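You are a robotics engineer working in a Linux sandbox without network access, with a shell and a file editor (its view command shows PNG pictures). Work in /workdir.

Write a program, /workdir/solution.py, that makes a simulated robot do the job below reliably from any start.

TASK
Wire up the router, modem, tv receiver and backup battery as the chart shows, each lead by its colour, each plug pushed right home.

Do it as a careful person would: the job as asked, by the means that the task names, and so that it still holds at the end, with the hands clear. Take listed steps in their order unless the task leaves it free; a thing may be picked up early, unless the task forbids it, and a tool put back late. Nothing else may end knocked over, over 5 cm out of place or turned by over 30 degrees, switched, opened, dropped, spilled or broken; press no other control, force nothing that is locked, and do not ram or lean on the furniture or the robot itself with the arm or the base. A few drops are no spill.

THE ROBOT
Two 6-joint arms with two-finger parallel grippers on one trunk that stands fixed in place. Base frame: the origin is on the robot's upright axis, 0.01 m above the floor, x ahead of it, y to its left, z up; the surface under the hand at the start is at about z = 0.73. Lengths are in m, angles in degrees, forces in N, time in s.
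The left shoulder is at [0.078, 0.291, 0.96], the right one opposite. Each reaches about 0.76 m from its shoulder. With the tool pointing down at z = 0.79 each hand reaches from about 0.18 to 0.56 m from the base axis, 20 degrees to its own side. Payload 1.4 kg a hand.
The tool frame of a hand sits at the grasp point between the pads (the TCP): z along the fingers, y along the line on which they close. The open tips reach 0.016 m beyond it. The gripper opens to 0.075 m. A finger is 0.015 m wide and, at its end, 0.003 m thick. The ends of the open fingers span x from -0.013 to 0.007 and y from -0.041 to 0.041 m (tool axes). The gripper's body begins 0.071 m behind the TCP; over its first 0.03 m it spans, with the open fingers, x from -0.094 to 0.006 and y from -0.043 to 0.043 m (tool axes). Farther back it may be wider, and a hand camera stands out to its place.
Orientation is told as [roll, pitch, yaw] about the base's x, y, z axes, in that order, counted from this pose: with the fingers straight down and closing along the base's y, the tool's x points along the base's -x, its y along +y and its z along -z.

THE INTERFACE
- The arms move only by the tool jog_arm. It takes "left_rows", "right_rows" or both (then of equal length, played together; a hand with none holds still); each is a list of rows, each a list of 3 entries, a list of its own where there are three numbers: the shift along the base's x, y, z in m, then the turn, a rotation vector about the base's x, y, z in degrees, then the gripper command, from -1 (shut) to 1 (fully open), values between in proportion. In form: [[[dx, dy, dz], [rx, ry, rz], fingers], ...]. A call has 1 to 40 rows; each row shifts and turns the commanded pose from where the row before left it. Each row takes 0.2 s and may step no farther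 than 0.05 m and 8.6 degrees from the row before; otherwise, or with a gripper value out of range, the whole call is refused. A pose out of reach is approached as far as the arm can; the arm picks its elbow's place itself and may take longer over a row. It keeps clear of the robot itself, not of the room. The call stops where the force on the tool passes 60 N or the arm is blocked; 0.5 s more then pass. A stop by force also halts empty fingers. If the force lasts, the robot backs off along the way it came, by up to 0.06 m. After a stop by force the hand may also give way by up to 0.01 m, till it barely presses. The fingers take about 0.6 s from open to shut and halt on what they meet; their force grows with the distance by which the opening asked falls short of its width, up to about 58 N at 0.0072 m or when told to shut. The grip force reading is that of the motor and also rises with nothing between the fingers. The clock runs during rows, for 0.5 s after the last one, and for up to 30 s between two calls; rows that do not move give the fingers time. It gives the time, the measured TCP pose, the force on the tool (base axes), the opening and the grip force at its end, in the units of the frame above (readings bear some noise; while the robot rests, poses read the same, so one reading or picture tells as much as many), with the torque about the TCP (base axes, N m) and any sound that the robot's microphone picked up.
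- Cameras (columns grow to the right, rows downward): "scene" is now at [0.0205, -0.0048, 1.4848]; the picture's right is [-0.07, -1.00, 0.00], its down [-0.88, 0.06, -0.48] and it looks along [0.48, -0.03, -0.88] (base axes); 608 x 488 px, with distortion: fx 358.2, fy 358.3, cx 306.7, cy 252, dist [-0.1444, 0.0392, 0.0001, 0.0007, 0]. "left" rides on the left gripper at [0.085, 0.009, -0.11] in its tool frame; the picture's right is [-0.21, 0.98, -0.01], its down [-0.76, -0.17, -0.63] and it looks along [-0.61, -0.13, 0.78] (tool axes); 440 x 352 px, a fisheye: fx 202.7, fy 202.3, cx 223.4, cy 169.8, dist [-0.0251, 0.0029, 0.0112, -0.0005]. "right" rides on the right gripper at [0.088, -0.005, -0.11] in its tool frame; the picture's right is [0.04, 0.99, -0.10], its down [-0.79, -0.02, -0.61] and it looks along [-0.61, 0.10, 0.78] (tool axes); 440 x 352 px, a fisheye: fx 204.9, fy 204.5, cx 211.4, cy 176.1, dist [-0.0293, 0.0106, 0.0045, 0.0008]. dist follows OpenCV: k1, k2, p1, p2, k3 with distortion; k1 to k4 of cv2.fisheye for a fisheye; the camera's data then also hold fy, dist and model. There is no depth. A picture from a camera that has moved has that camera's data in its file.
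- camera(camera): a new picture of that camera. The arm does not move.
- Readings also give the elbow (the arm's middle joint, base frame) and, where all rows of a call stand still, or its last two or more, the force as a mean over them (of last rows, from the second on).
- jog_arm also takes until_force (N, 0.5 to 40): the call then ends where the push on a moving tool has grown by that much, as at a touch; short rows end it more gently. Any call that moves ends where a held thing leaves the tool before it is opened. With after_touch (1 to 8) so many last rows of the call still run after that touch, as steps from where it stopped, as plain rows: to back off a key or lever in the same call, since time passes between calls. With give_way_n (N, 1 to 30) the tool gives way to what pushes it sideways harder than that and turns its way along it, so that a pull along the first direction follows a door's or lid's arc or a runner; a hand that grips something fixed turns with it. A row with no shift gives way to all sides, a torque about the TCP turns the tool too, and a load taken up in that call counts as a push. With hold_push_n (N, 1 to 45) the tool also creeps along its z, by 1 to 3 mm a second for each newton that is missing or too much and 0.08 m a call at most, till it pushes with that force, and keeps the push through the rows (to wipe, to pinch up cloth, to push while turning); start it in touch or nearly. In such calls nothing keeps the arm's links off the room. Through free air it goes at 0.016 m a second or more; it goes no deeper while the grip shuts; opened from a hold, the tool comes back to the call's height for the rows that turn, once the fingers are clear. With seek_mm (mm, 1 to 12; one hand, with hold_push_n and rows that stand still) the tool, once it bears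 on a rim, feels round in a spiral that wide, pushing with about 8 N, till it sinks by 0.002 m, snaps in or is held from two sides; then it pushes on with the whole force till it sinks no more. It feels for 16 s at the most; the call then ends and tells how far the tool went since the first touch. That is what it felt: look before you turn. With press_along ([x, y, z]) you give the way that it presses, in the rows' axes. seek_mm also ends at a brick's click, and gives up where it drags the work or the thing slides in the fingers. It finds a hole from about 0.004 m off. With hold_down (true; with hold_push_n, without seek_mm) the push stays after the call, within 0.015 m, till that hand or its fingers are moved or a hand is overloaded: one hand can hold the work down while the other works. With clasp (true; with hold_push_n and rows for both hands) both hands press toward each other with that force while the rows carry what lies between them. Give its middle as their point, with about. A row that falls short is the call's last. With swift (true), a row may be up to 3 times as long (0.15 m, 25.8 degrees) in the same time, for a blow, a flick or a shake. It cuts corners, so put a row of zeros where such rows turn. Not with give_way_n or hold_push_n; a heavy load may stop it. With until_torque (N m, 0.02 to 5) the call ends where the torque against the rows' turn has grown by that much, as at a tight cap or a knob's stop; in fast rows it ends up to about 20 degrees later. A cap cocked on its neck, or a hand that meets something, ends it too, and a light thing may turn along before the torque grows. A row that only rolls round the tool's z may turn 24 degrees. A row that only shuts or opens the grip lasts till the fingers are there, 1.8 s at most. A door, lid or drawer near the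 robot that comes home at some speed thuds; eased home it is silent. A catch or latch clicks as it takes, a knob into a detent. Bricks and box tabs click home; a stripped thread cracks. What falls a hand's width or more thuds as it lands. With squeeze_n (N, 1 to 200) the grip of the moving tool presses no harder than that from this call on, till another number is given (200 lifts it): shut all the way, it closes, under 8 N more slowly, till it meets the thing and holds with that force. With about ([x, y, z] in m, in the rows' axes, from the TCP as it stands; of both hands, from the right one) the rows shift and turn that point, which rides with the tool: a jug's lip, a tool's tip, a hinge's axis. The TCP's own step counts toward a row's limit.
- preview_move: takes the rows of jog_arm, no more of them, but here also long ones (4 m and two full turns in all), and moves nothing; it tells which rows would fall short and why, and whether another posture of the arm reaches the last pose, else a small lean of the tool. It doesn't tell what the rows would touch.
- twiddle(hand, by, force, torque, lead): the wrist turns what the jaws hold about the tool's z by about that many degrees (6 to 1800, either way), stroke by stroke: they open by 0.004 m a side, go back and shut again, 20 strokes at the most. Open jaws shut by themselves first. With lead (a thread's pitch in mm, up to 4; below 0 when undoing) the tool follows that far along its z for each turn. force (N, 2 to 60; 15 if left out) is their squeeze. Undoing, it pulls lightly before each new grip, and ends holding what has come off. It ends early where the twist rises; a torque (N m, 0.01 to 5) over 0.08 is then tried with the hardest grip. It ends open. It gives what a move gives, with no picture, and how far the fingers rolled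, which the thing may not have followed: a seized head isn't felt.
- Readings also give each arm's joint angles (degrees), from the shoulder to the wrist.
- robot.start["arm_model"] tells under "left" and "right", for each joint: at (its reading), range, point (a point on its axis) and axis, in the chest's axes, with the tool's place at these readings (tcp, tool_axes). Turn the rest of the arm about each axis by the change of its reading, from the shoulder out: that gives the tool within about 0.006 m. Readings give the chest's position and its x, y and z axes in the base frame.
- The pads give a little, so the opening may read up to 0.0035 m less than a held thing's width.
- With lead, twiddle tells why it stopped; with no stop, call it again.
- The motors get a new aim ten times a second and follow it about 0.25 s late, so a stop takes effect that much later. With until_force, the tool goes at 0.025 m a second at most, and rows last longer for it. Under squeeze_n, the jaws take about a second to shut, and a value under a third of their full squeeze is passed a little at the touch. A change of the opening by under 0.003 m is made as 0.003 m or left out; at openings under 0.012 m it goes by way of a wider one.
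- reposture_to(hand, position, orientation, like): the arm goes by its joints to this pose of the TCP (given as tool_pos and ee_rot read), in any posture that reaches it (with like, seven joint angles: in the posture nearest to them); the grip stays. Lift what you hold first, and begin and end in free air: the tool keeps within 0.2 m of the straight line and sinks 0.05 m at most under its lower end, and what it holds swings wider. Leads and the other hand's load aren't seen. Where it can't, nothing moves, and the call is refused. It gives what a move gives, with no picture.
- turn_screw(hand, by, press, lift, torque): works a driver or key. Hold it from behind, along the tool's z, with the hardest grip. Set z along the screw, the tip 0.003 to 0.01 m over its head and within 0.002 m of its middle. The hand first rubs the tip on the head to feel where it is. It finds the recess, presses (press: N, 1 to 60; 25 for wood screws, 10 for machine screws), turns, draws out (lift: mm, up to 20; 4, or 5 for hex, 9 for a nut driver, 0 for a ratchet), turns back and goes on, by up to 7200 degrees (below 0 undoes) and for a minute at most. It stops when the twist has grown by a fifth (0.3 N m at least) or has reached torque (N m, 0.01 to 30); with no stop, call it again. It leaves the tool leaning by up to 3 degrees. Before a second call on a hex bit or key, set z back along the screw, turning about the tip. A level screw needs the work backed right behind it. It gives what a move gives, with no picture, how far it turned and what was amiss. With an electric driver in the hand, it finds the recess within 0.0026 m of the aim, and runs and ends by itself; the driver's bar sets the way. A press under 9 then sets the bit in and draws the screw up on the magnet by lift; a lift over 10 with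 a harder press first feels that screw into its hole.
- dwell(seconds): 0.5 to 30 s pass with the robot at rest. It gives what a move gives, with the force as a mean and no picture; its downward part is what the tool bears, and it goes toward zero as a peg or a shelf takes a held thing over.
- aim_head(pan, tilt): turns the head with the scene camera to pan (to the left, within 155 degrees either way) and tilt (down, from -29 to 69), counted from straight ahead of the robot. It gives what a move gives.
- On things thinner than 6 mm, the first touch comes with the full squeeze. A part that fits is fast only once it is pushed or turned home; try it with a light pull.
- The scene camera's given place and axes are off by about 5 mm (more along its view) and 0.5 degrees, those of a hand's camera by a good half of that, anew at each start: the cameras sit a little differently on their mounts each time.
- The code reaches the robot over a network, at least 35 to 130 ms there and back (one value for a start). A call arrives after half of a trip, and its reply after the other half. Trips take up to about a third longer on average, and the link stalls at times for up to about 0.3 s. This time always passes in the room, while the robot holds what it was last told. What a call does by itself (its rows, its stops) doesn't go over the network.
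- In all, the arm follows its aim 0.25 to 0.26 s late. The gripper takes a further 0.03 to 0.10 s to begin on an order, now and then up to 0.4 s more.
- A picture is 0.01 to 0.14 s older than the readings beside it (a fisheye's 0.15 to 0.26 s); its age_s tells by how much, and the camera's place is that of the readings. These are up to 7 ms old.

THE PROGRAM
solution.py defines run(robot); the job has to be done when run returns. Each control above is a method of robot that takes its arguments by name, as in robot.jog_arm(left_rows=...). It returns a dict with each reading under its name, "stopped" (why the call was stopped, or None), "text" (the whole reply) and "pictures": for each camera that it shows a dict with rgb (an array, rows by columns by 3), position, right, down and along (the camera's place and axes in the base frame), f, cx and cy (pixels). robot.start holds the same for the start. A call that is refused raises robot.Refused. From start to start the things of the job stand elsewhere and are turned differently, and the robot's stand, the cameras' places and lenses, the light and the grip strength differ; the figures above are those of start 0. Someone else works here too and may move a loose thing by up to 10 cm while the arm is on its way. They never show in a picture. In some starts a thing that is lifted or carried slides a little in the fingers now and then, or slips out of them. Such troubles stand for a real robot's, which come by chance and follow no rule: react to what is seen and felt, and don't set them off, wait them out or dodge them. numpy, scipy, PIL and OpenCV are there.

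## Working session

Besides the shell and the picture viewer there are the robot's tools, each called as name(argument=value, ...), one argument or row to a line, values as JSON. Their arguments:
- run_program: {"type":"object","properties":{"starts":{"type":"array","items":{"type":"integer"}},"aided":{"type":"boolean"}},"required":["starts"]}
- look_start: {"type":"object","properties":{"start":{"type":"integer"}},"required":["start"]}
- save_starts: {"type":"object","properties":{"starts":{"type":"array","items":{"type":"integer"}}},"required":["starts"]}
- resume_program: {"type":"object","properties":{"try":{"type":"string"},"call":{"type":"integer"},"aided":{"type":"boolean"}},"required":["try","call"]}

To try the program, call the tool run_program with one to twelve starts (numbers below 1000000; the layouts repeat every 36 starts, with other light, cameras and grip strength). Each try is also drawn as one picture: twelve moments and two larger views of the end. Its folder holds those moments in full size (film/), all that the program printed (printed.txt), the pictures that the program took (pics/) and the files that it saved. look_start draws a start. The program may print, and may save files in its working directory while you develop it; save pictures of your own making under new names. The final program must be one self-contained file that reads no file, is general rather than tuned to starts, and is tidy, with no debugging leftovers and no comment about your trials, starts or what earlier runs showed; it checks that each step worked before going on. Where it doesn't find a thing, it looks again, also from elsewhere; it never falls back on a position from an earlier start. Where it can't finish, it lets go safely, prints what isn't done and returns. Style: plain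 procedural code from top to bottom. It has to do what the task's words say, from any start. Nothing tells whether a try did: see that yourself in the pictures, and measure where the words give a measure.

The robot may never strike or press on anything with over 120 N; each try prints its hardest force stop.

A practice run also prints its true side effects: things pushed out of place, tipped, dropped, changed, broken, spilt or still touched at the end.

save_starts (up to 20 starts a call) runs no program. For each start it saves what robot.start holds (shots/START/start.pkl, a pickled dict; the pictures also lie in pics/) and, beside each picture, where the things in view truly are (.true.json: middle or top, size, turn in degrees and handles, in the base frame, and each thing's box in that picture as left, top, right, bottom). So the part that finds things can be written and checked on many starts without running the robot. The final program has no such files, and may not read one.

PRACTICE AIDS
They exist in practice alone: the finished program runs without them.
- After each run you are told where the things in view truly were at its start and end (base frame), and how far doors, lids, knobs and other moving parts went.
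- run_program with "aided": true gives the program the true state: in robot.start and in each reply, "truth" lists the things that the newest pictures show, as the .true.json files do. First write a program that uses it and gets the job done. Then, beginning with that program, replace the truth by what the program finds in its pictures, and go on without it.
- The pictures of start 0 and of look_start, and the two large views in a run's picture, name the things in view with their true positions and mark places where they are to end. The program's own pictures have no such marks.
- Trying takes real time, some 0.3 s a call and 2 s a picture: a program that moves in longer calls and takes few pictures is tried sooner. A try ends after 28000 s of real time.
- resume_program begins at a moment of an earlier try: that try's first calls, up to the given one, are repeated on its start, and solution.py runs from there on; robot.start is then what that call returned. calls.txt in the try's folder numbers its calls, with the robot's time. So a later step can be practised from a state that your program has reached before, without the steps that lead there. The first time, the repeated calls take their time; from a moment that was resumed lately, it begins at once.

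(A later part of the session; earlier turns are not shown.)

View /tmp/z.png

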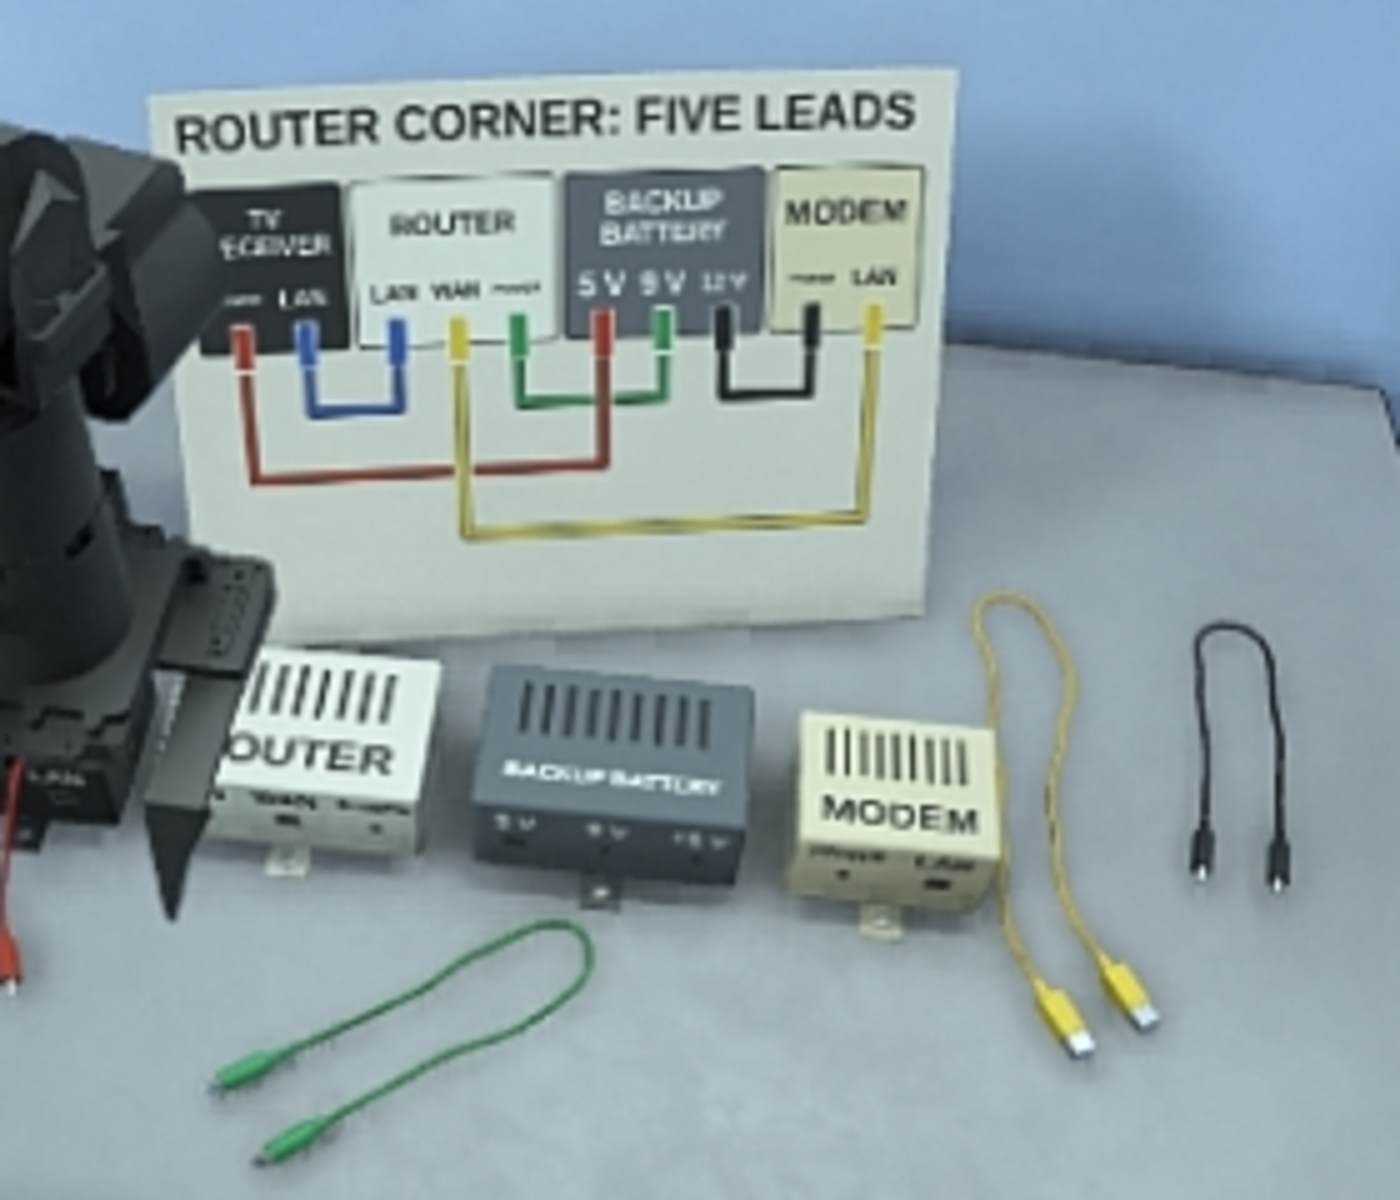

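save_starts(
  starts=[20,21,22,23,24,25,26,27,28,29,30,31,32,33,34,35],
)

```text
shots/20: start.pkl, pics/000_scene.true.json, pics/000_right.true.json, pics/000_left.true.json
shots/21: start.pkl, pics/000_scene.true.json, pics/000_right.true.json, pics/000_left.true.json
shots/22: start.pkl, pics/000_scene.true.json, pics/000_right.true.json, pics/000_left.true.json
shots/23: start.pkl, pics/000_scene.true.json, pics/000_right.true.json, pics/000_left.true.json
shots/24: start.pkl, pics/000_scene.true.json, pics/000_right.true.json, pics/000_left.true.json
shots/25: start.pkl, pics/000_scene.true.json, pics/000_right.true.json, pics/000_left.true.json
shots/26: start.pkl, pics/000_scene.true.json, pics/000_right.true.json, pics/000_left.true.json
shots/27: start.pkl, pics/000_scene.true.json, pics/000_right.true.json, pics/000_left.true.json
shots/28: start.pkl, pics/000_scene.true.json, pics/000_right.true.json, pics/000_left.true.json
shots/29: start.pkl, pics/000_scene.true.json, pics/000_right.true.json, pics/000_left.true.json
shots/30: start.pkl, pics/000_scene.true.json, pics/000_right.true.json, pics/000_left.true.json
shots/31: start.pkl, pics/000_scene.true.json, pics/000_right.true.json, pics/000_left.true.json
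shots/32: start.pkl, pics/000_scene.true.json, pics/000_right.true.json, pics/000_left.true.json
shots/33: start.pkl, pics/000_scene.true.json, pics/000_right.true.json, pics/000_left.true.json
shots/34: start.pkl, pics/000_scene.true.json, pics/000_right.true.json, pics/000_left.true.json
shots/35: start.pkl, pics/000_scene.true.json, pics/000_right.true.json, pics/000_left.true.json
```

```bash
cd /workdir; python3 - <<E
from PIL import Image
for n,rng in enumerate([range(12,24),range(24,36)]):
    W=Image.new('RGB',(608*3,330*4))
    for i,s in enumerate(rng):
        W.paste(Image.open(f'/workdir/shots/{s}/pics/000_scene.png').crop((0,30,608,360)),(608*(i%3),330*(i//3)))
    W.save(f'/tmp/m{n}.png')
E
```

```text
(no output)
```

View /tmp/m0.png

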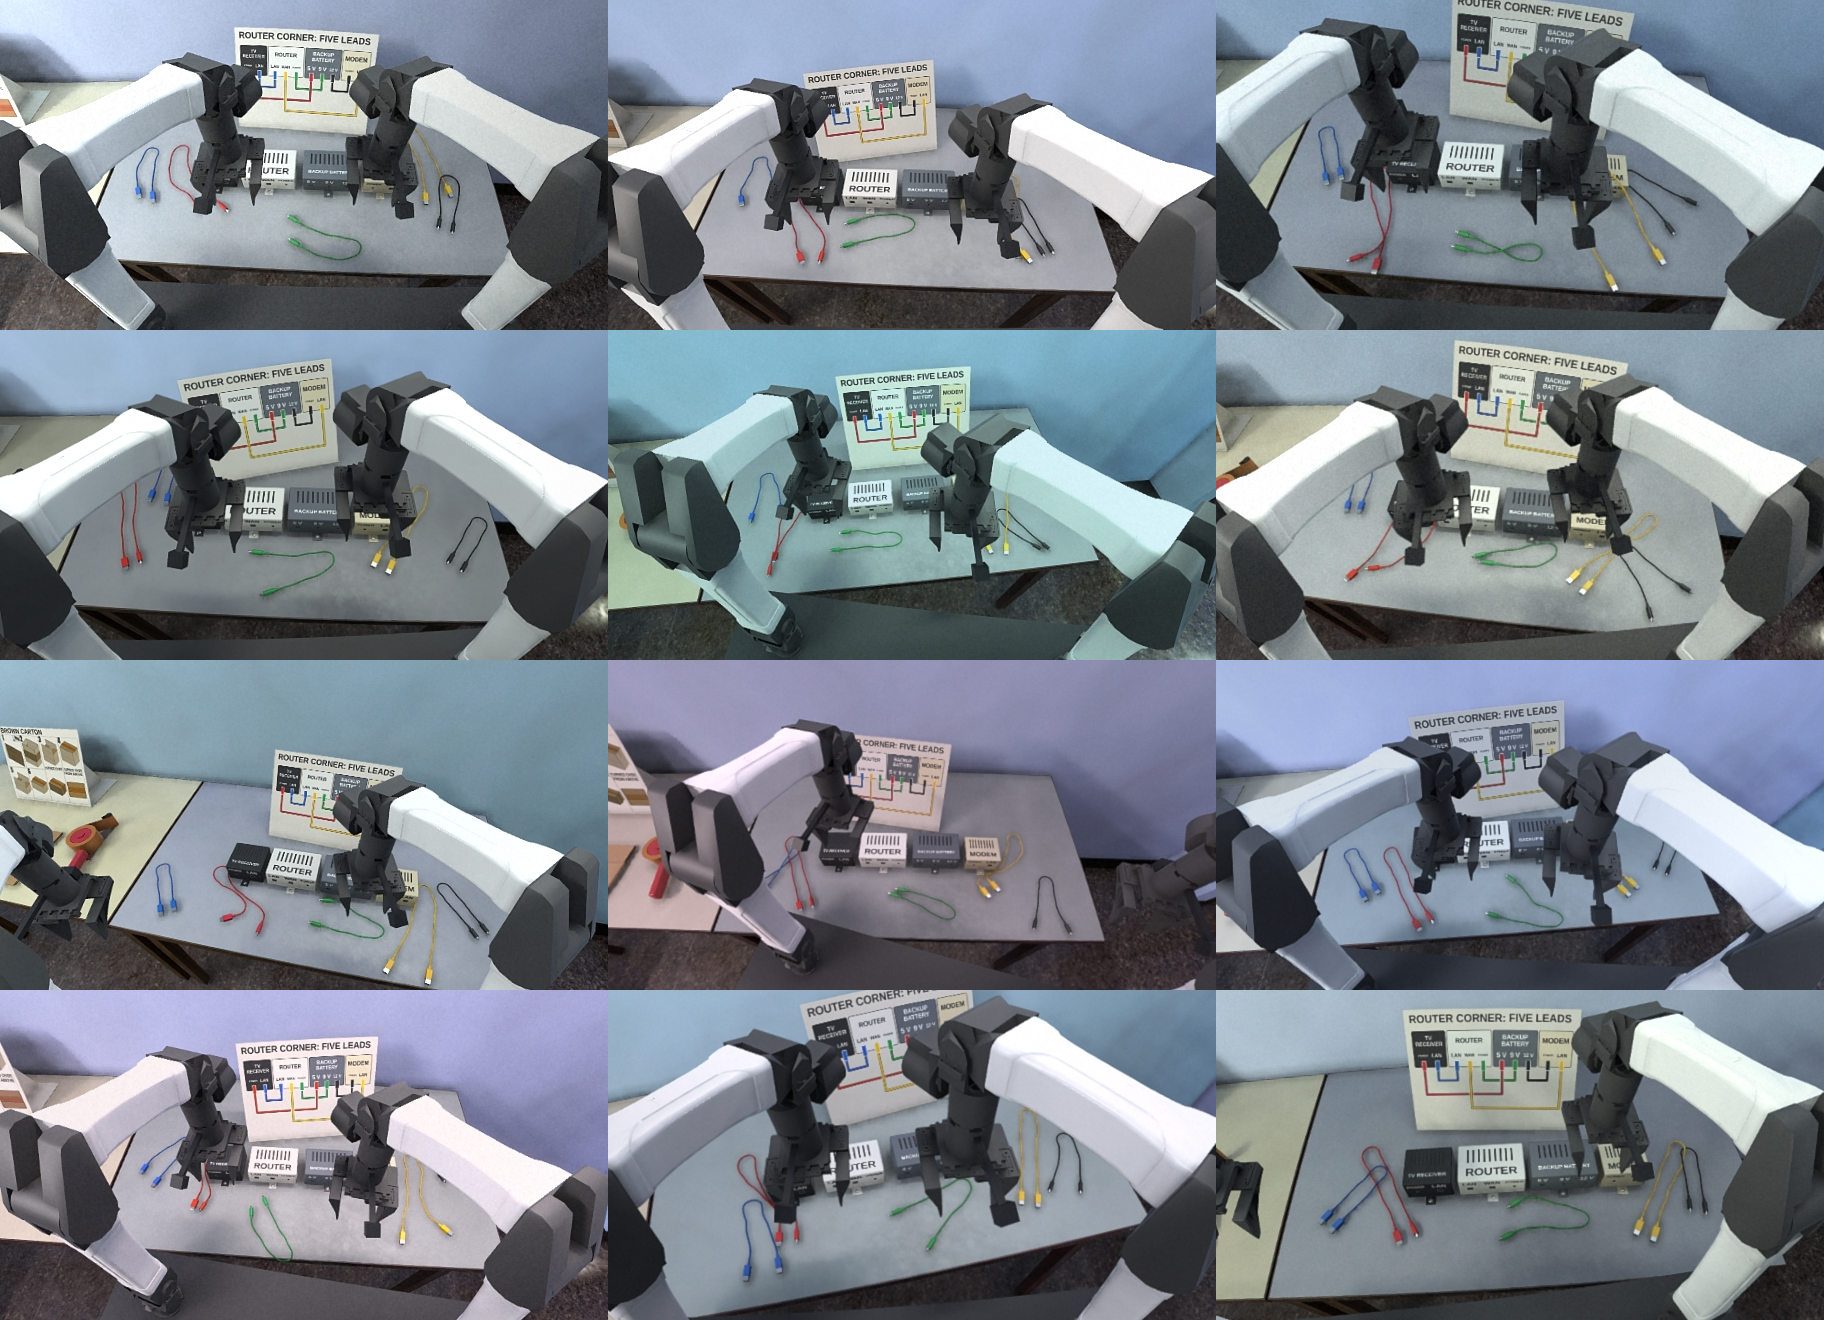

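View /tmp/m1.png

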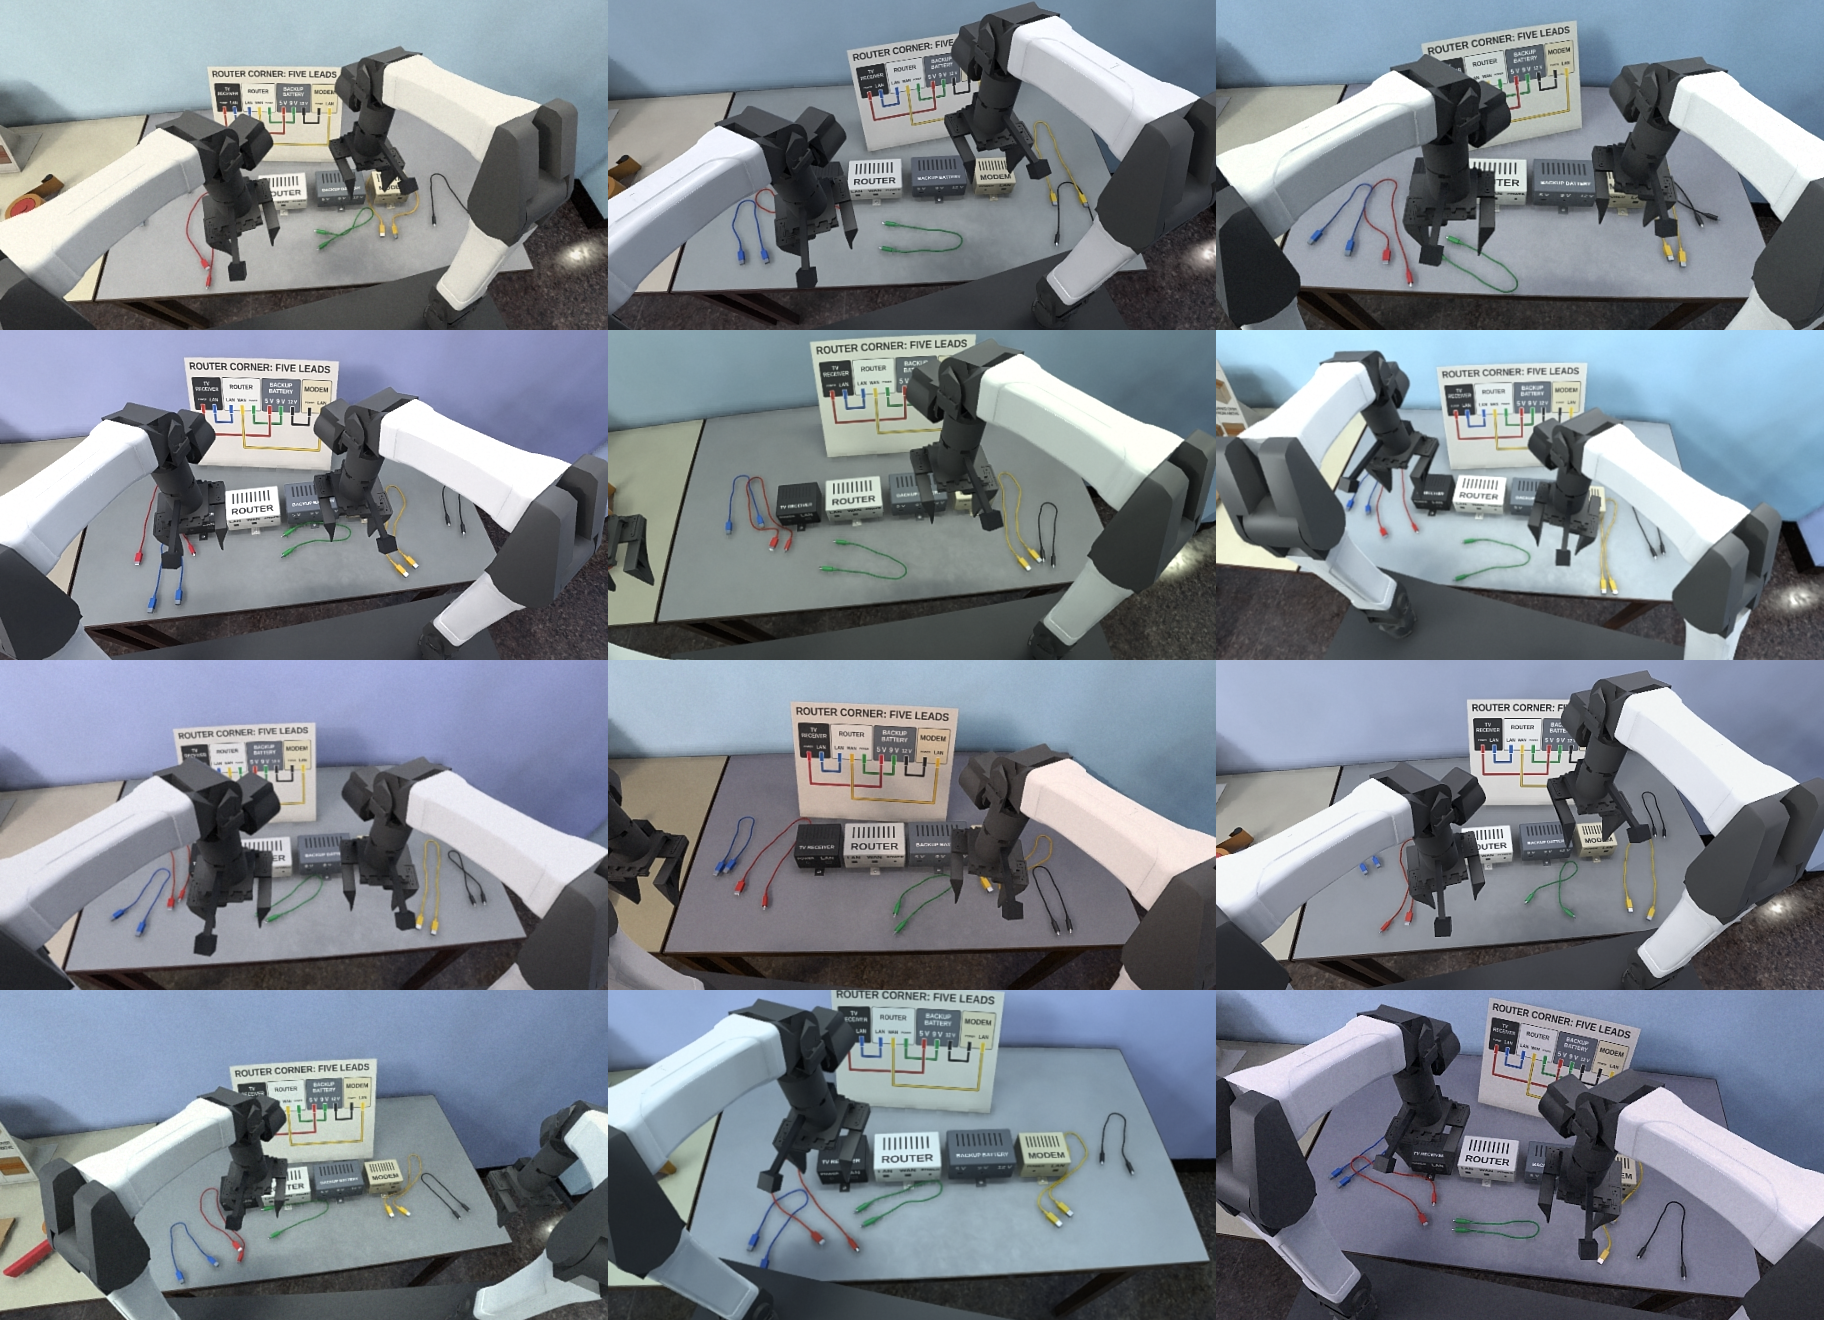

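```bash
mkdir -p /workdir/dev; cd /workdir/dev; cat > base0.py <<'E'
import numpy as np, cv2, pickle, time
from scipy.spatial.transform import Rotation as Rot
DOWN=np.diag([-1.,1,-1])
class Log:
    def __init__(s,robot):
        s.r=robot; s.log=[('start',{},robot.start)]; s.start=robot.start; s.Refused=robot.Refused; s.last=robot.start
    def __getattr__(s,n):
        f=getattr(s.r,n)
        def g(**k):
            r=f(**k); s.log.append((n,k,r))
            if 'left_tool_pos' in r: s.last=r
            return r
        return g
    def save(s):
        pickle.dump([(n,k,dict(r)) for n,k,r in s.log],open('log.pkl','wb'))
def rpy(r,p,y): return Rot.from_euler('xyz',[r,p,y],degrees=True).as_matrix()@DOWN
def pose(r,h): return np.array(r[h+'_tool_pos']),rpy(*r[h+'_ee_rot'])
def rows_to(p0,R0,p1,R1,g,step=0.04,ang=8):
    rv=np.degrees(Rot.from_matrix(R1@R0.T).as_rotvec()); d=np.array(p1)-p0
    n=int(max(1,np.ceil(np.linalg.norm(d)/step),np.ceil(np.linalg.norm(rv)/ang)))
    return [[(d/n).tolist(),(rv/n).tolist(),g]]*n
def go(R,h,p,Rm,g=1,step=0.04,**k):
    p0,R0=pose(R.last,h)
    r=R.jog_arm(**{h+'_rows':rows_to(p0,R0,p,Rm,g,step)},**k)
    print(h,'to',np.round(p,4),'got',r[h+'_tool_pos'],r[h+'_ee_rot'],'F',r[h+'_ft_force'],r[h+'_joint angles'],r['stopped'],list(r['pictures']),r['clock'])
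    return r
E
cat base0.py > ../solution.py; cat >> ../solution.py <<'E'
def run(robot):
    R=Log(robot)
    try:
        print(dir(robot))
        t=time.time()
        r=go(R,'left',[0.12,0.55,1.0],rpy(0,0,60)); print(r['text'], time.time()-t)
        r=go(R,'right',[0.12,-0.55,1.0],rpy(0,0,-60))
        t=time.time();r=R.camera(camera='scene'); print(r['text'],time.time()-t)
        print(r.get('truth'))
        go(R,'left',[0.36,0.2,0.9],rpy(0,0,0)); R.camera(camera='left')
        go(R,'left',[0.40,0.2,0.80],rpy(0,0,0)); R.camera(camera='left')
        go(R,'left',[0.44,0.2,0.78],rpy(0,-25,0)); R.camera(camera='left')
        go(R,'left',[0.44,0.06,0.78],rpy(0,-25,0)); R.camera(camera='left')
        go(R,'left',[0.44,0.06,0.78],rpy(0,-25,0),-0.68); R.camera(camera='left')
        go(R,'left',[0.43,0.06,0.77],rpy(0,0,0),-0.68); R.camera(camera='left')
        go(R,'left',[0.43,-0.1,0.78],rpy(0,-25,0)); R.camera(camera='left')
        go(R,'left',[0.35,0.3,0.82],rpy(0,0,0)); R.camera(camera='left')
        go(R,'left',[0.37,0.31,0.77],rpy(0,20,0)); R.camera(camera='left')
        go(R,'left',[0.48,0.42,0.77],rpy(0,20,0)); R.camera(camera='left')
        go(R,'left',[0.45,0.44,0.77],rpy(0,0,90)); R.camera(camera='left')
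        r=R.preview_move(left_rows=[[[0,0,0.02],[0,0,80],1]]); print(r)
        go(R,'left',[0.45,0.44,0.9],rpy(0,0,90));
        for i in range(3):
            r=R.jog_arm(left_rows=[[[0,0,0],[0,0,0],1]]); print(r['left_tool_pos'],r['left_ee_rot'],r['left_ft_force'])
        for d in [1]*8+[-1]*8:
            r=R.jog_arm(left_rows=[[[0,0.001*d,0],[0,0,0],1]]); print(r['left_tool_pos'],r['left_ee_rot'],r['left_ft_force'])
        for d in [1]*8+[-1]*8:
            r=R.jog_arm(left_rows=[[[0,0,0.001*d],[0,0,0],1]]); print(r['left_tool_pos'],r['left_ee_rot'],r['left_ft_force'])
        print(r['text'])
    finally: R.save()
E
```

```text
(no output)
```

run_program(
  starts=[0],
  aided=true,
)

```text
start 0: the program ran to its end; ended at 58 s after 62 calls; force stops 0; side effects: none; picture: runs/003_start0/film.png
truly, at the start (base frame, m): blue lead middle [0.55, 0.386, 0.733]; blue network plug middle [0.45, 0.409, 0.736], turned 61.0 degrees; blue network plug middle [0.451, 0.438, 0.736], turned 70.0 degrees; red lead middle [0.471, 0.291, 0.732]; red round plug middle [0.323, 0.261, 0.736], turned 41.0 degrees; red flat plug middle [0.329, 0.346, 0.735], turned 81.0 degrees; green lead middle [0.313, 0.064, 0.733]; green round plug middle [0.321, 0.185, 0.736], turned -17.0 degrees; green round plug middle [0.402, 0.135, 0.736], turned -33.0 degrees; black lead middle [0.572, -0.394, 0.733]; black round plug middle [0.515, -0.462, 0.736], turned 103.0 degrees; black round plug middle [0.465, -0.444, 0.736], turned 119.0 degrees; yellow lead middle [0.501, -0.453, 0.735]; yellow network plug middle [0.349, -0.493, 0.736], turned 90.0 degrees; yellow network plug middle [0.345, -0.401, 0.736], turned 46.0 degrees
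truly, at the end (base frame, m): blue lead middle [0.549, 0.387, 0.733]; blue network plug middle [0.449, 0.409, 0.736], turned 62.0 degrees; blue network plug middle [0.45, 0.438, 0.736], turned 70.0 degrees; red lead middle [0.471, 0.291, 0.732]; red round plug middle [0.323, 0.261, 0.736], turned 41.0 degrees; red flat plug middle [0.329, 0.346, 0.735], turned 81.0 degrees; green lead middle [0.313, 0.064, 0.733]; green round plug middle [0.321, 0.185, 0.736], turned -17.0 degrees; green round plug middle [0.402, 0.135, 0.736], turned -33.0 degrees; black lead middle [0.572, -0.394, 0.733]; black round plug middle [0.515, -0.462, 0.736], turned 103.0 degrees; black round plug middle [0.465, -0.444, 0.736], turned 119.0 degrees; yellow lead middle [0.501, -0.453, 0.735]; yellow network plug middle [0.349, -0.493, 0.736], turned 90.0 degrees; yellow network plug middle [0.345, -0.401, 0.736], turned 46.0 degrees
.0, 90.4] [-7.6, -4.7, -2.6]
[0.4502, 0.4462, 0.9025] [-0.7, 0.0, 90.6] [-3.2, -3.3, -2.8]
[0.4503, 0.4462, 0.9025] [-0.7, -0.1, 90.6] [-2.5, -2.3, -2.3]
[0.4518, 0.4483, 0.9048] [-1.1, -0.3, 90.6] [-3.6, -2.5, -0.6]
[0.4518, 0.4481, 0.905] [-1.1, -0.3, 90.6] [-3.2, -3.1, -1.5]
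[0.4519, 0.4481, 0.9049] [-1.1, -0.3, 90.6] [-2.9, -1.4, -1.4]
[0.4519, 0.4481, 0.905] [-1.1, -0.3, 90.6] [1.7, 0.6, 0.1]
[0.452, 0.4478, 0.905] [-1.1, -0.3, 90.5] [3.0, 1.0, 1.6]
[0.452, 0.4478, 0.905] [-1.1, -0.3, 90.5] [3.0, 0.6, 1.0]
[0.4518, 0.4462, 0.9048] [-1.0, -0.2, 90.4] [3.7, 2.2, -0.6]
[0.4518, 0.4461, 0.9045] [-1.0, -0.2, 90.4] [2.9, 1.6, 1.4]
[0.452, 0.4457, 0.9039] [-0.9, -0.2, 90.3] [3.7, 4.0, 2.1]
[0.4519, 0.4458, 0.904] [-0.9, -0.2, 90.3] [3.9, 3.0, 1.2]
[0.4519, 0.4456, 0.9042] [-1.0, -0.2, 90.3] [7.1, 4.1, 1.7]
[0.4506, 0.4449, 0.9031] [-0.7, -0.1, 90.3] [4.7, 3.6, 0.3]
[0.4507, 0.4446, 0.9031] [-0.7, -0.1, 90.4] [2.4, 1.7, 0.0]
[0.4505, 0.4446, 0.9031] [-0.6, 0.0, 90.4] [-0.3, 0.9, -1.3]
[0.4496, 0.4441, 0.9032] [-0.4, 0.1, 90.4] [-0.4, 1.1, -3.2]
[0.4495, 0.4441, 0.9032] [-0.4, 0.1, 90.4] [-1.6, 0.4, -2.3]
[0.4489, 0.4441, 0.9038] [-0.2, 0.1, 90.4] [-0.9, -0.1, -2.2]
[0.4496, 0.444, 0.9054] [-0.3, 0.1, 90.4] [-1.4, -0.8, -1.7]
[0.4498, 0.4442, 0.9054] [-0.3, 0.1, 90.4] [1.4, 0.1, -1.5]
[0.4498, 0.4442, 0.9053] [-0.4, 0.1, 90.4] [1.5, 0.5, -0.2]
[0.4499, 0.4441, 0.9052] [-0.3, 0.1, 90.4] [-1.0, 0.9, -1.0]
[0.45, 0.4443, 0.9053] [-0.4, 0.1, 90.4] [2.3, 2.5, 0.4]
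[0.45, 0.4443, 0.9053] [-0.4, 0.1, 90.4] [3.6, 1.7, -0.3]
[0.4502, 0.4444, 0.9049] [-0.5, 0.0, 90.4] [4.4, 3.6, 0.2]
[0.4504, 0.4445, 0.9049] [-0.5, 0.0, 90.4] [4.0, 3.3, 0.6]
[0.4495, 0.4441, 0.9029] [-0.4, 0.1, 90.4] [3.8, 2.3, 1.8]
clock: 58.2
left_tool_pos: [0.4495, 0.4441, 0.9029]
left_ee_rot: [-0.4, 0.1, 90.4]
left_ft_force: [3.8, 2.3, 1.8]
left_ft_torque: [-0.06, 0.04, -0.03]
left_grip_width: 0.075
left_finger_force: 0.0
left_joint angles: [-25.9, 37.3, 0.0, 72.5, 69.8, 89.8, 64.5]
left_elbow: [0.2221, 0.379, 1.17]
right_tool_pos: [0.1183, -0.546, 1.0011]
right_ee_rot: [-0.5, 0.6, -60.1]
right_ft_force: [-0.6, 4.3, -1.7]
right_ft_torque: [0.01, 0.07, -0.05]
right_grip_width: 0.075
right_finger_force: 0.1
right_joint angles: [-73.9, 5.6, 0.0, 94.0, 80.9, 90.6, -13.8]
right_elbow: [0.073, -0.3441, 1.2231]
left joints allow a turn about the tool's z of: [190.0, -50.0]
chest position: [-0.0001, 0.0001, 0.9598]
chest axes: [[1.0, 0.0, 0.0], [0.0, 1.0, 0.0], [0.0, 0.0, 1.0]]
head pan, tilt: [-4.1, 61.5]
```

```bash
cd /workdir; ls runs/003_start0 runs/003_start0/*/; head -c 9000 runs/003_start0/printed.txt | cut -c1-600; head -20 runs/003_start0/calls.txt
```

```text
runs/003_start0:
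calls.txt
film
film.png
log.pkl
pics
printed.txt
solution.py

runs/003_start0/film/:
00_0s.png
01_6s.png
02_6s.png
03_12s.png
04_18s.png
05_24s.png
06_35s.png
07_40s.png
08_45s.png
09_50s.png
10_55s.png
11_58s.png

runs/003_start0/pics/:
000_left.json
000_left.png
000_right.json
000_right.png
000_scene.json
000_scene.png
004_scene.json
004_scene.png
006_left.json
006_left.png
008_left.json
008_left.png
011_left.json
011_left.png
013_left.json
013_left.png
015_left.json
015_left.png
017_left.json
017_left.png
020_left.json
020_left.png
022_left.json
022_left.png
024_left.json
024_left.png
027_left.json
027_left.png
029_left.json
029_left.png
['Refused', '__class__', '__copy__', '__deepcopy__', '__delattr__', '__dict__', '__dir__', '__doc__', '__eq__', '__firstlineno__', '__format__', '__ge__', '__getattr__', '__getattribute__', '__getstate__', '__gt__', '__hash__', '__init__', '__init_subclass__', '__le__', '__lt__', '__module__', '__ne__', '__new__', '__reduce__', '__reduce_ex__', '__repr__', '__setattr__', '__sizeof__', '__static_attributes__', '__str__', '__subclasshook__', '__weakref__', '_answer', '_n', 'start']
left to [0.12 0.55 1.  ] got [0.1192, 0.5479, 0.9973] [0.3, -0.1, 60.1] F [-1.2, -5.8, -4.1] [-74.0, 5.4, 0.0, 94.9, 79.5, 90.2, -14.0] None [] 3.0
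clock: 3.0
left_tool_pos: [0.1192, 0.5479, 0.9973]
left_ee_rot: [0.3, -0.1, 60.1]
left_ft_force: [-1.2, -5.8, -4.1]
left_ft_torque: [0.1, 0.03, 0.01]
left_grip_width: 0.075
left_finger_force: 0.0
left_joint angles: [-74.0, 5.4, 0.0, 94.9, 79.5, 90.2, -14.0]
left_elbow: [0.0721, 0.3429, 1.2232]
right_tool_pos: [0.2971, -0.157, 1.0141]
right_ee_rot: [-0.4, -0.8, 0.1]
right_ft_force: [0.5, -0.7, 0.2]
right_ft_torque: [0.02, -0.01, 0.0]
right_grip_width: 0.075
right_finger_force: 0.2
right_joint angles: [27.3, 9.4, 0.0, 86.5, 83.6, 90.7, 27.2]
right_elbow: [0.1159, -0.271, 1.2201]
left joints allow a turn about the tool's z of: [110.0, -140.0]
chest position: [-0.0001, 0.0001, 0.9598]
chest axes: [[1.0, 0.0, 0.0], [0.0, 1.0, 0.0], [0.0, 0.0, 1.0]]
head pan, tilt: [-4.1, 61.5] 1.559828519821167
right to [ 0.12 -0.55  1.  ] got [0.1182, -0.5457, 1.0009] [-0.5, 0.7, -60.1] F [0.3, 3.6, -2.2] [-73.9, 5.6, 0.0, 94.1, 80.9, 90.6, -13.8] None [] 5.8
taken 0.7637050151824951
[{'name': 'blue lead', 'centre': [0.55, 0.386, 0.733], 'corners': [[0.615, 0.353, 0.732], [0.621, 0.385, 0.732], [0.472, 0.43, 0.736], [0.47, 0.398, 0.736]], 'top_z': 0.736}, {'name': 'blue network plug', 'centre': [0.45, 0.409, 0.736], 'size': [0.014, 0.012, 0.05], 'yaw': 61.0, 'tilt': 90, 'foot_top_z': [0.73, 0.742]}, {'name': 'blue network plug', 'centre': [0.451, 0.438, 0.736], 'size': [0.014, 0.012, 0.05], 'yaw': 70.0, 'tilt': 90, 'foot_top_z': [0.73, 0.742]}, {'name': 'red lead', 'centre': [0.471, 0.291, 0.732], 'corners': [[0.34, 0.242, 0.736], [0.588, 0.279, 0.732], [0.589, 0.313, 0.73
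left to [0.36 0.2  0.9 ] got [0.3592, 0.2026, 0.9052] [-0.7, 0.5, 0.2] F [-6.2, 2.5, -0.5] [15.5, 20.7, 0.0, 97.2, 62.4, 89.2, 15.6] None [] 8.8
left to [0.4 0.2 0.8] got [0.3975, 0.1959, 0.8017] [-0.2, 0.6, -0.2] F [-7.4, 1.8, 1.1] [15.2, 37.4, 0.0, 96.9, 46.2, 89.7, 15.0] None [] 10.2
left to [0.44 0.2  0.78] got [0.444, 0.2023, 0.7721] [0.3, -24.7, 0.3] F [9.1, -2.2, -2.8] [15.6, 31.4, 0.0, 116.7, 8.2, 96.8, 14.5] None [] 11.7
left to [0.44 0.06 0.78] got [0.4397, 0.0592, 0.7853] [-0.6, -26.2, -0.2] F [-7.1, 5.8, 0.9] [34.7, 38.6, 0.0, 99.9, 19.0, 104.0, 31.6] None [] 13.3
left to [0.44 0.06 0.78] got [0.4398, 0.0598, 0.7806] [0.3, -25.1, -0.4] F [-3.4, 3.6, 1.0] [34.6, 40.1, 0.0, 98.2, 20.7, 104.1, 31.6] None [] 14.8
left to [0.43 0.06 0.77] got [0.4299, 0.06, 0.7718] [0.8, -0.8, 0.2] F [-11.3, 5.5, 1.2] [30.5, 57.2, 0.0, 67.6, 55.0, 91.1, 30.7] None [] 16.3
left to [ 0.43 -0.1   0.78] got [0.4271, -0.0966, 0.7797] [-0.4, -23.4, -0.4] F [-8.8, 12.4, 1.4] [49.2, 63.3, 0.0, 53.6, 46.8, 107.1, 46.2] None [] 18.1
left to [0.35 0.3  0.82] got [0.3552, 0.2978, 0.8114] [1.1, -1.1, 0.5] F [6.5, -1.0, -2.0] [0.9, 24.6, 0.0, 114.9, 39.4, 91.1, 1.4] None [] 21.1
left to [0.37 0.31 0.77] got [0.3661, 0.3092, 0.7774] [-0.1, 19.7, -0.2] F [-9.5, -1.6, 1.9] [-1.3, 49.5, 0.0, 88.7, 61.6, 90.4, -1.4] None [] 22.4
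left to [0.48 0.42 0.77] got [0.4541, 0.3944, 0.774] [-1.1, 19.9, 0.2] F [-10.3, -2.6, 1.5] [-11.2, 76.6, 0.0, 35.4, 87.7, 92.7, -10.4] None [] 24.0
left to [0.45 0.44 0.77] got [0.4484, 0.4389, 0.7608] [1.4, 1.2, 89.2] F [10.1, 3.9, -3.6] [-25.4, 49.8, 0.0, 85.1, 46.9, 89.5, 63.8] None [] 27.1
{'stopped': None, 'text': 'left hand would fall short: row 1 (row 1: joint 6 at its end (1 is at the shoulder); short by 0.007 m and 26.0 degrees; no clear posture reaches the last pose from here)', 'left hand would fall short': 'row 1 (row 1: joint 6 at its end (1 is at the shoulder); short by 0.007 m and 26.0 degrees; no clear posture reaches the last pose from here)', 'truth': [{'name': 'blue lead', 'centre': [0.549, 0.387, 0.733], 'corners': [[0.614, 0.353, 0.732], [0.621, 0.385, 0.732], [0.472, 0.431, 0.736], [0.469, 0.398, 0.736]], 'top_z': 0.736}, {'name': 'blue network plug', 'centre':
left to [0.45 0.44 0.9 ] got [0.4489, 0.4394, 0.8982] [0.0, 0.3, 90.0] F [3.7, 0.9, -1.3] [-25.4, 37.3, 0.0, 73.6, 69.1, 89.8, 64.6] None [] 28.8
[0.449, 0.4394, 0.8981] [-0.1, 0.3, 90.0] [0.8, 0.7, -2.8]
[0.449, 0.4394, 0.8981] [-0.1, 0.3, 90.0] [-0.5, -0.4, -2.5]
[0.449, 0.4394, 0.8981] [-0.1, 0.3, 90.0] [-0.3, -0.9, -1.2]
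[0.4494, 0.4401, 0.8988] [-0.1, 0.2, 90.0] [-6.3, -4.0, -3.6]
[0.4507, 0.4422, 0.9009] [-0.5, 0.1, 90.2] [-3.5, -2.2, -2.5]
[0.4502, 0.444, 0.9008] [-0.5, 0.0, 90.4] [-2.1, -1.7, -1.9]
[0.4508, 0.4448, 0.9017] [-0.6, 0.0, 90.4] [-7.6, -4.7, -2.6]
[0.4502, 0.4462, 0.9025] [-0.7, 0.0, 90.
1 3.0 s jog_arm
2 5.8 s jog_arm
3 6.0 s camera
4 8.8 s jog_arm
5 8.9 s camera
6 10.2 s jog_arm
7 10.3 s camera
8 11.7 s jog_arm
9 11.8 s camera
10 13.3 s jog_arm
11 13.4 s camera
12 14.8 s jog_arm
13 14.9 s camera
14 16.3 s jog_arm
15 16.4 s camera
16 18.1 s jog_arm
17 18.2 s camera
18 21.1 s jog_arm
19 21.2 s camera
20 22.4 s jog_arm
```

View /workdir/runs/003_start0/film.png

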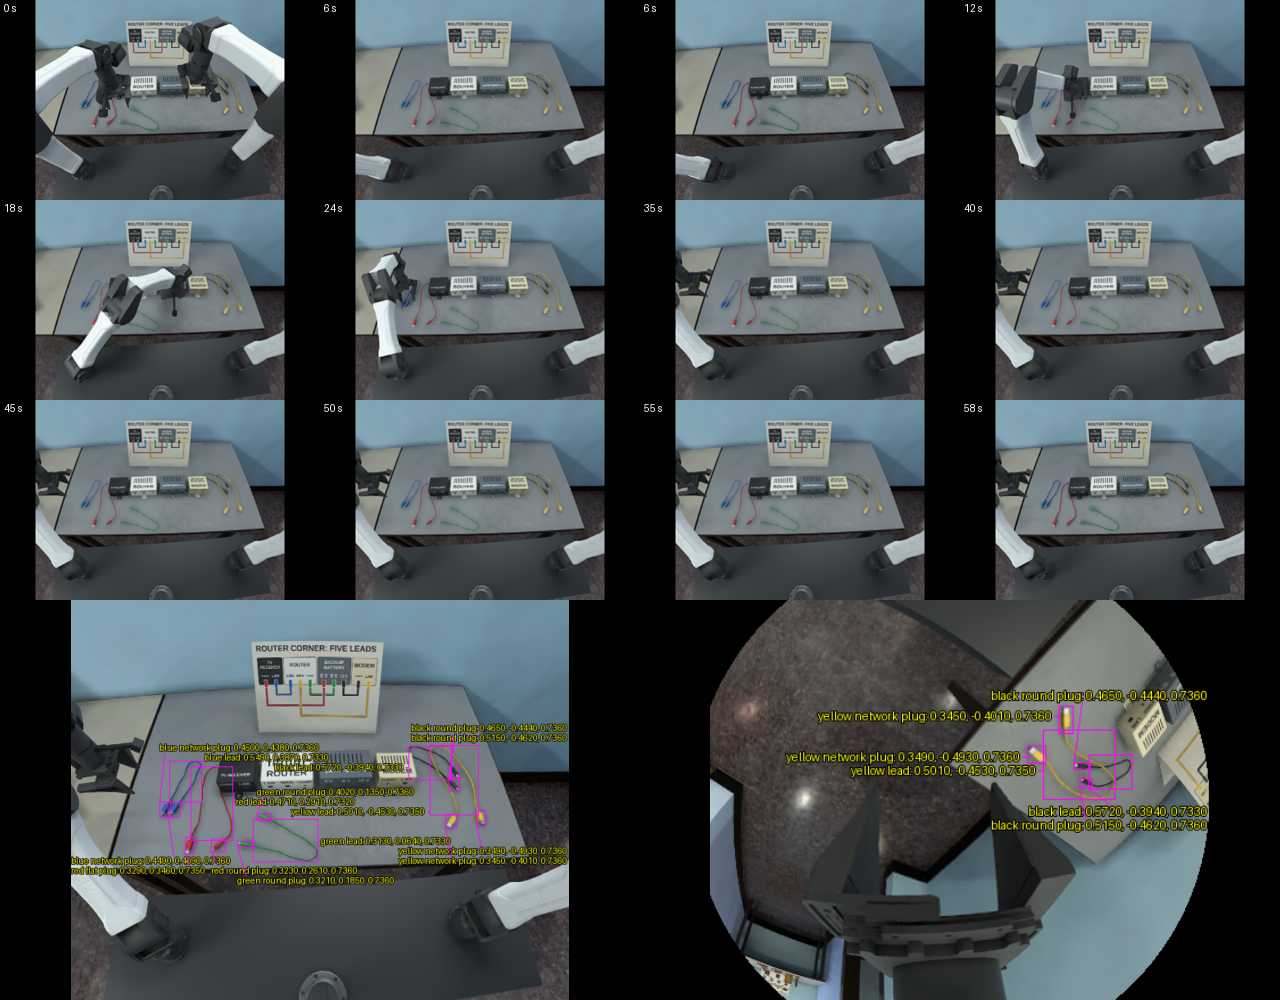

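```bash
cd /workdir; cat > dev/mont.py <<'E'
import sys
from PIL import Image, ImageDraw
def mont(files,out,cols=3,scale=1.5,rot=True,crop=None):
    ims=[]
    for f in files:
        im=Image.open(f).convert('RGB')
        if rot and 'scene' not in f and im.size==(440,352): im=im.rotate(180)
        if crop: im=im.crop(crop)
        im=im.resize((int(im.width*scale),int(im.height*scale)),Image.BICUBIC)
        ImageDraw.Draw(im).text((3,3),'/'.join(f.split('/')[-3::2]),fill=(255,255,0))
        ims.append(im)
    w=max(i.width for i in ims);h=max(i.height for i in ims)
    W=Image.new('RGB',(w*cols,h*((len(ims)+cols-1)//cols)))
    for i,im in enumerate(ims): W.paste(im,(w*(i%cols),h*(i//cols)))
    W.save(out)
if __name__=='__main__':
    a=sys.argv[1:]
    crop=None
    if ',' in a[2]: crop=tuple(map(int,a.pop(2).split(',')))
    mont(a[2:],'/tmp/m.png',int(a[0]),float(a[1]),crop=crop)
E
P=runs/003_start0/pics; python3 dev/mont.py 3 1.3 $P/006_left.png $P/008_left.png $P/011_left.png $P/013_left.png $P/015_left.png $P/017_left.png $P/020_left.png $P/024_left.png $P/029_left.png
```

```text
(no output)
```

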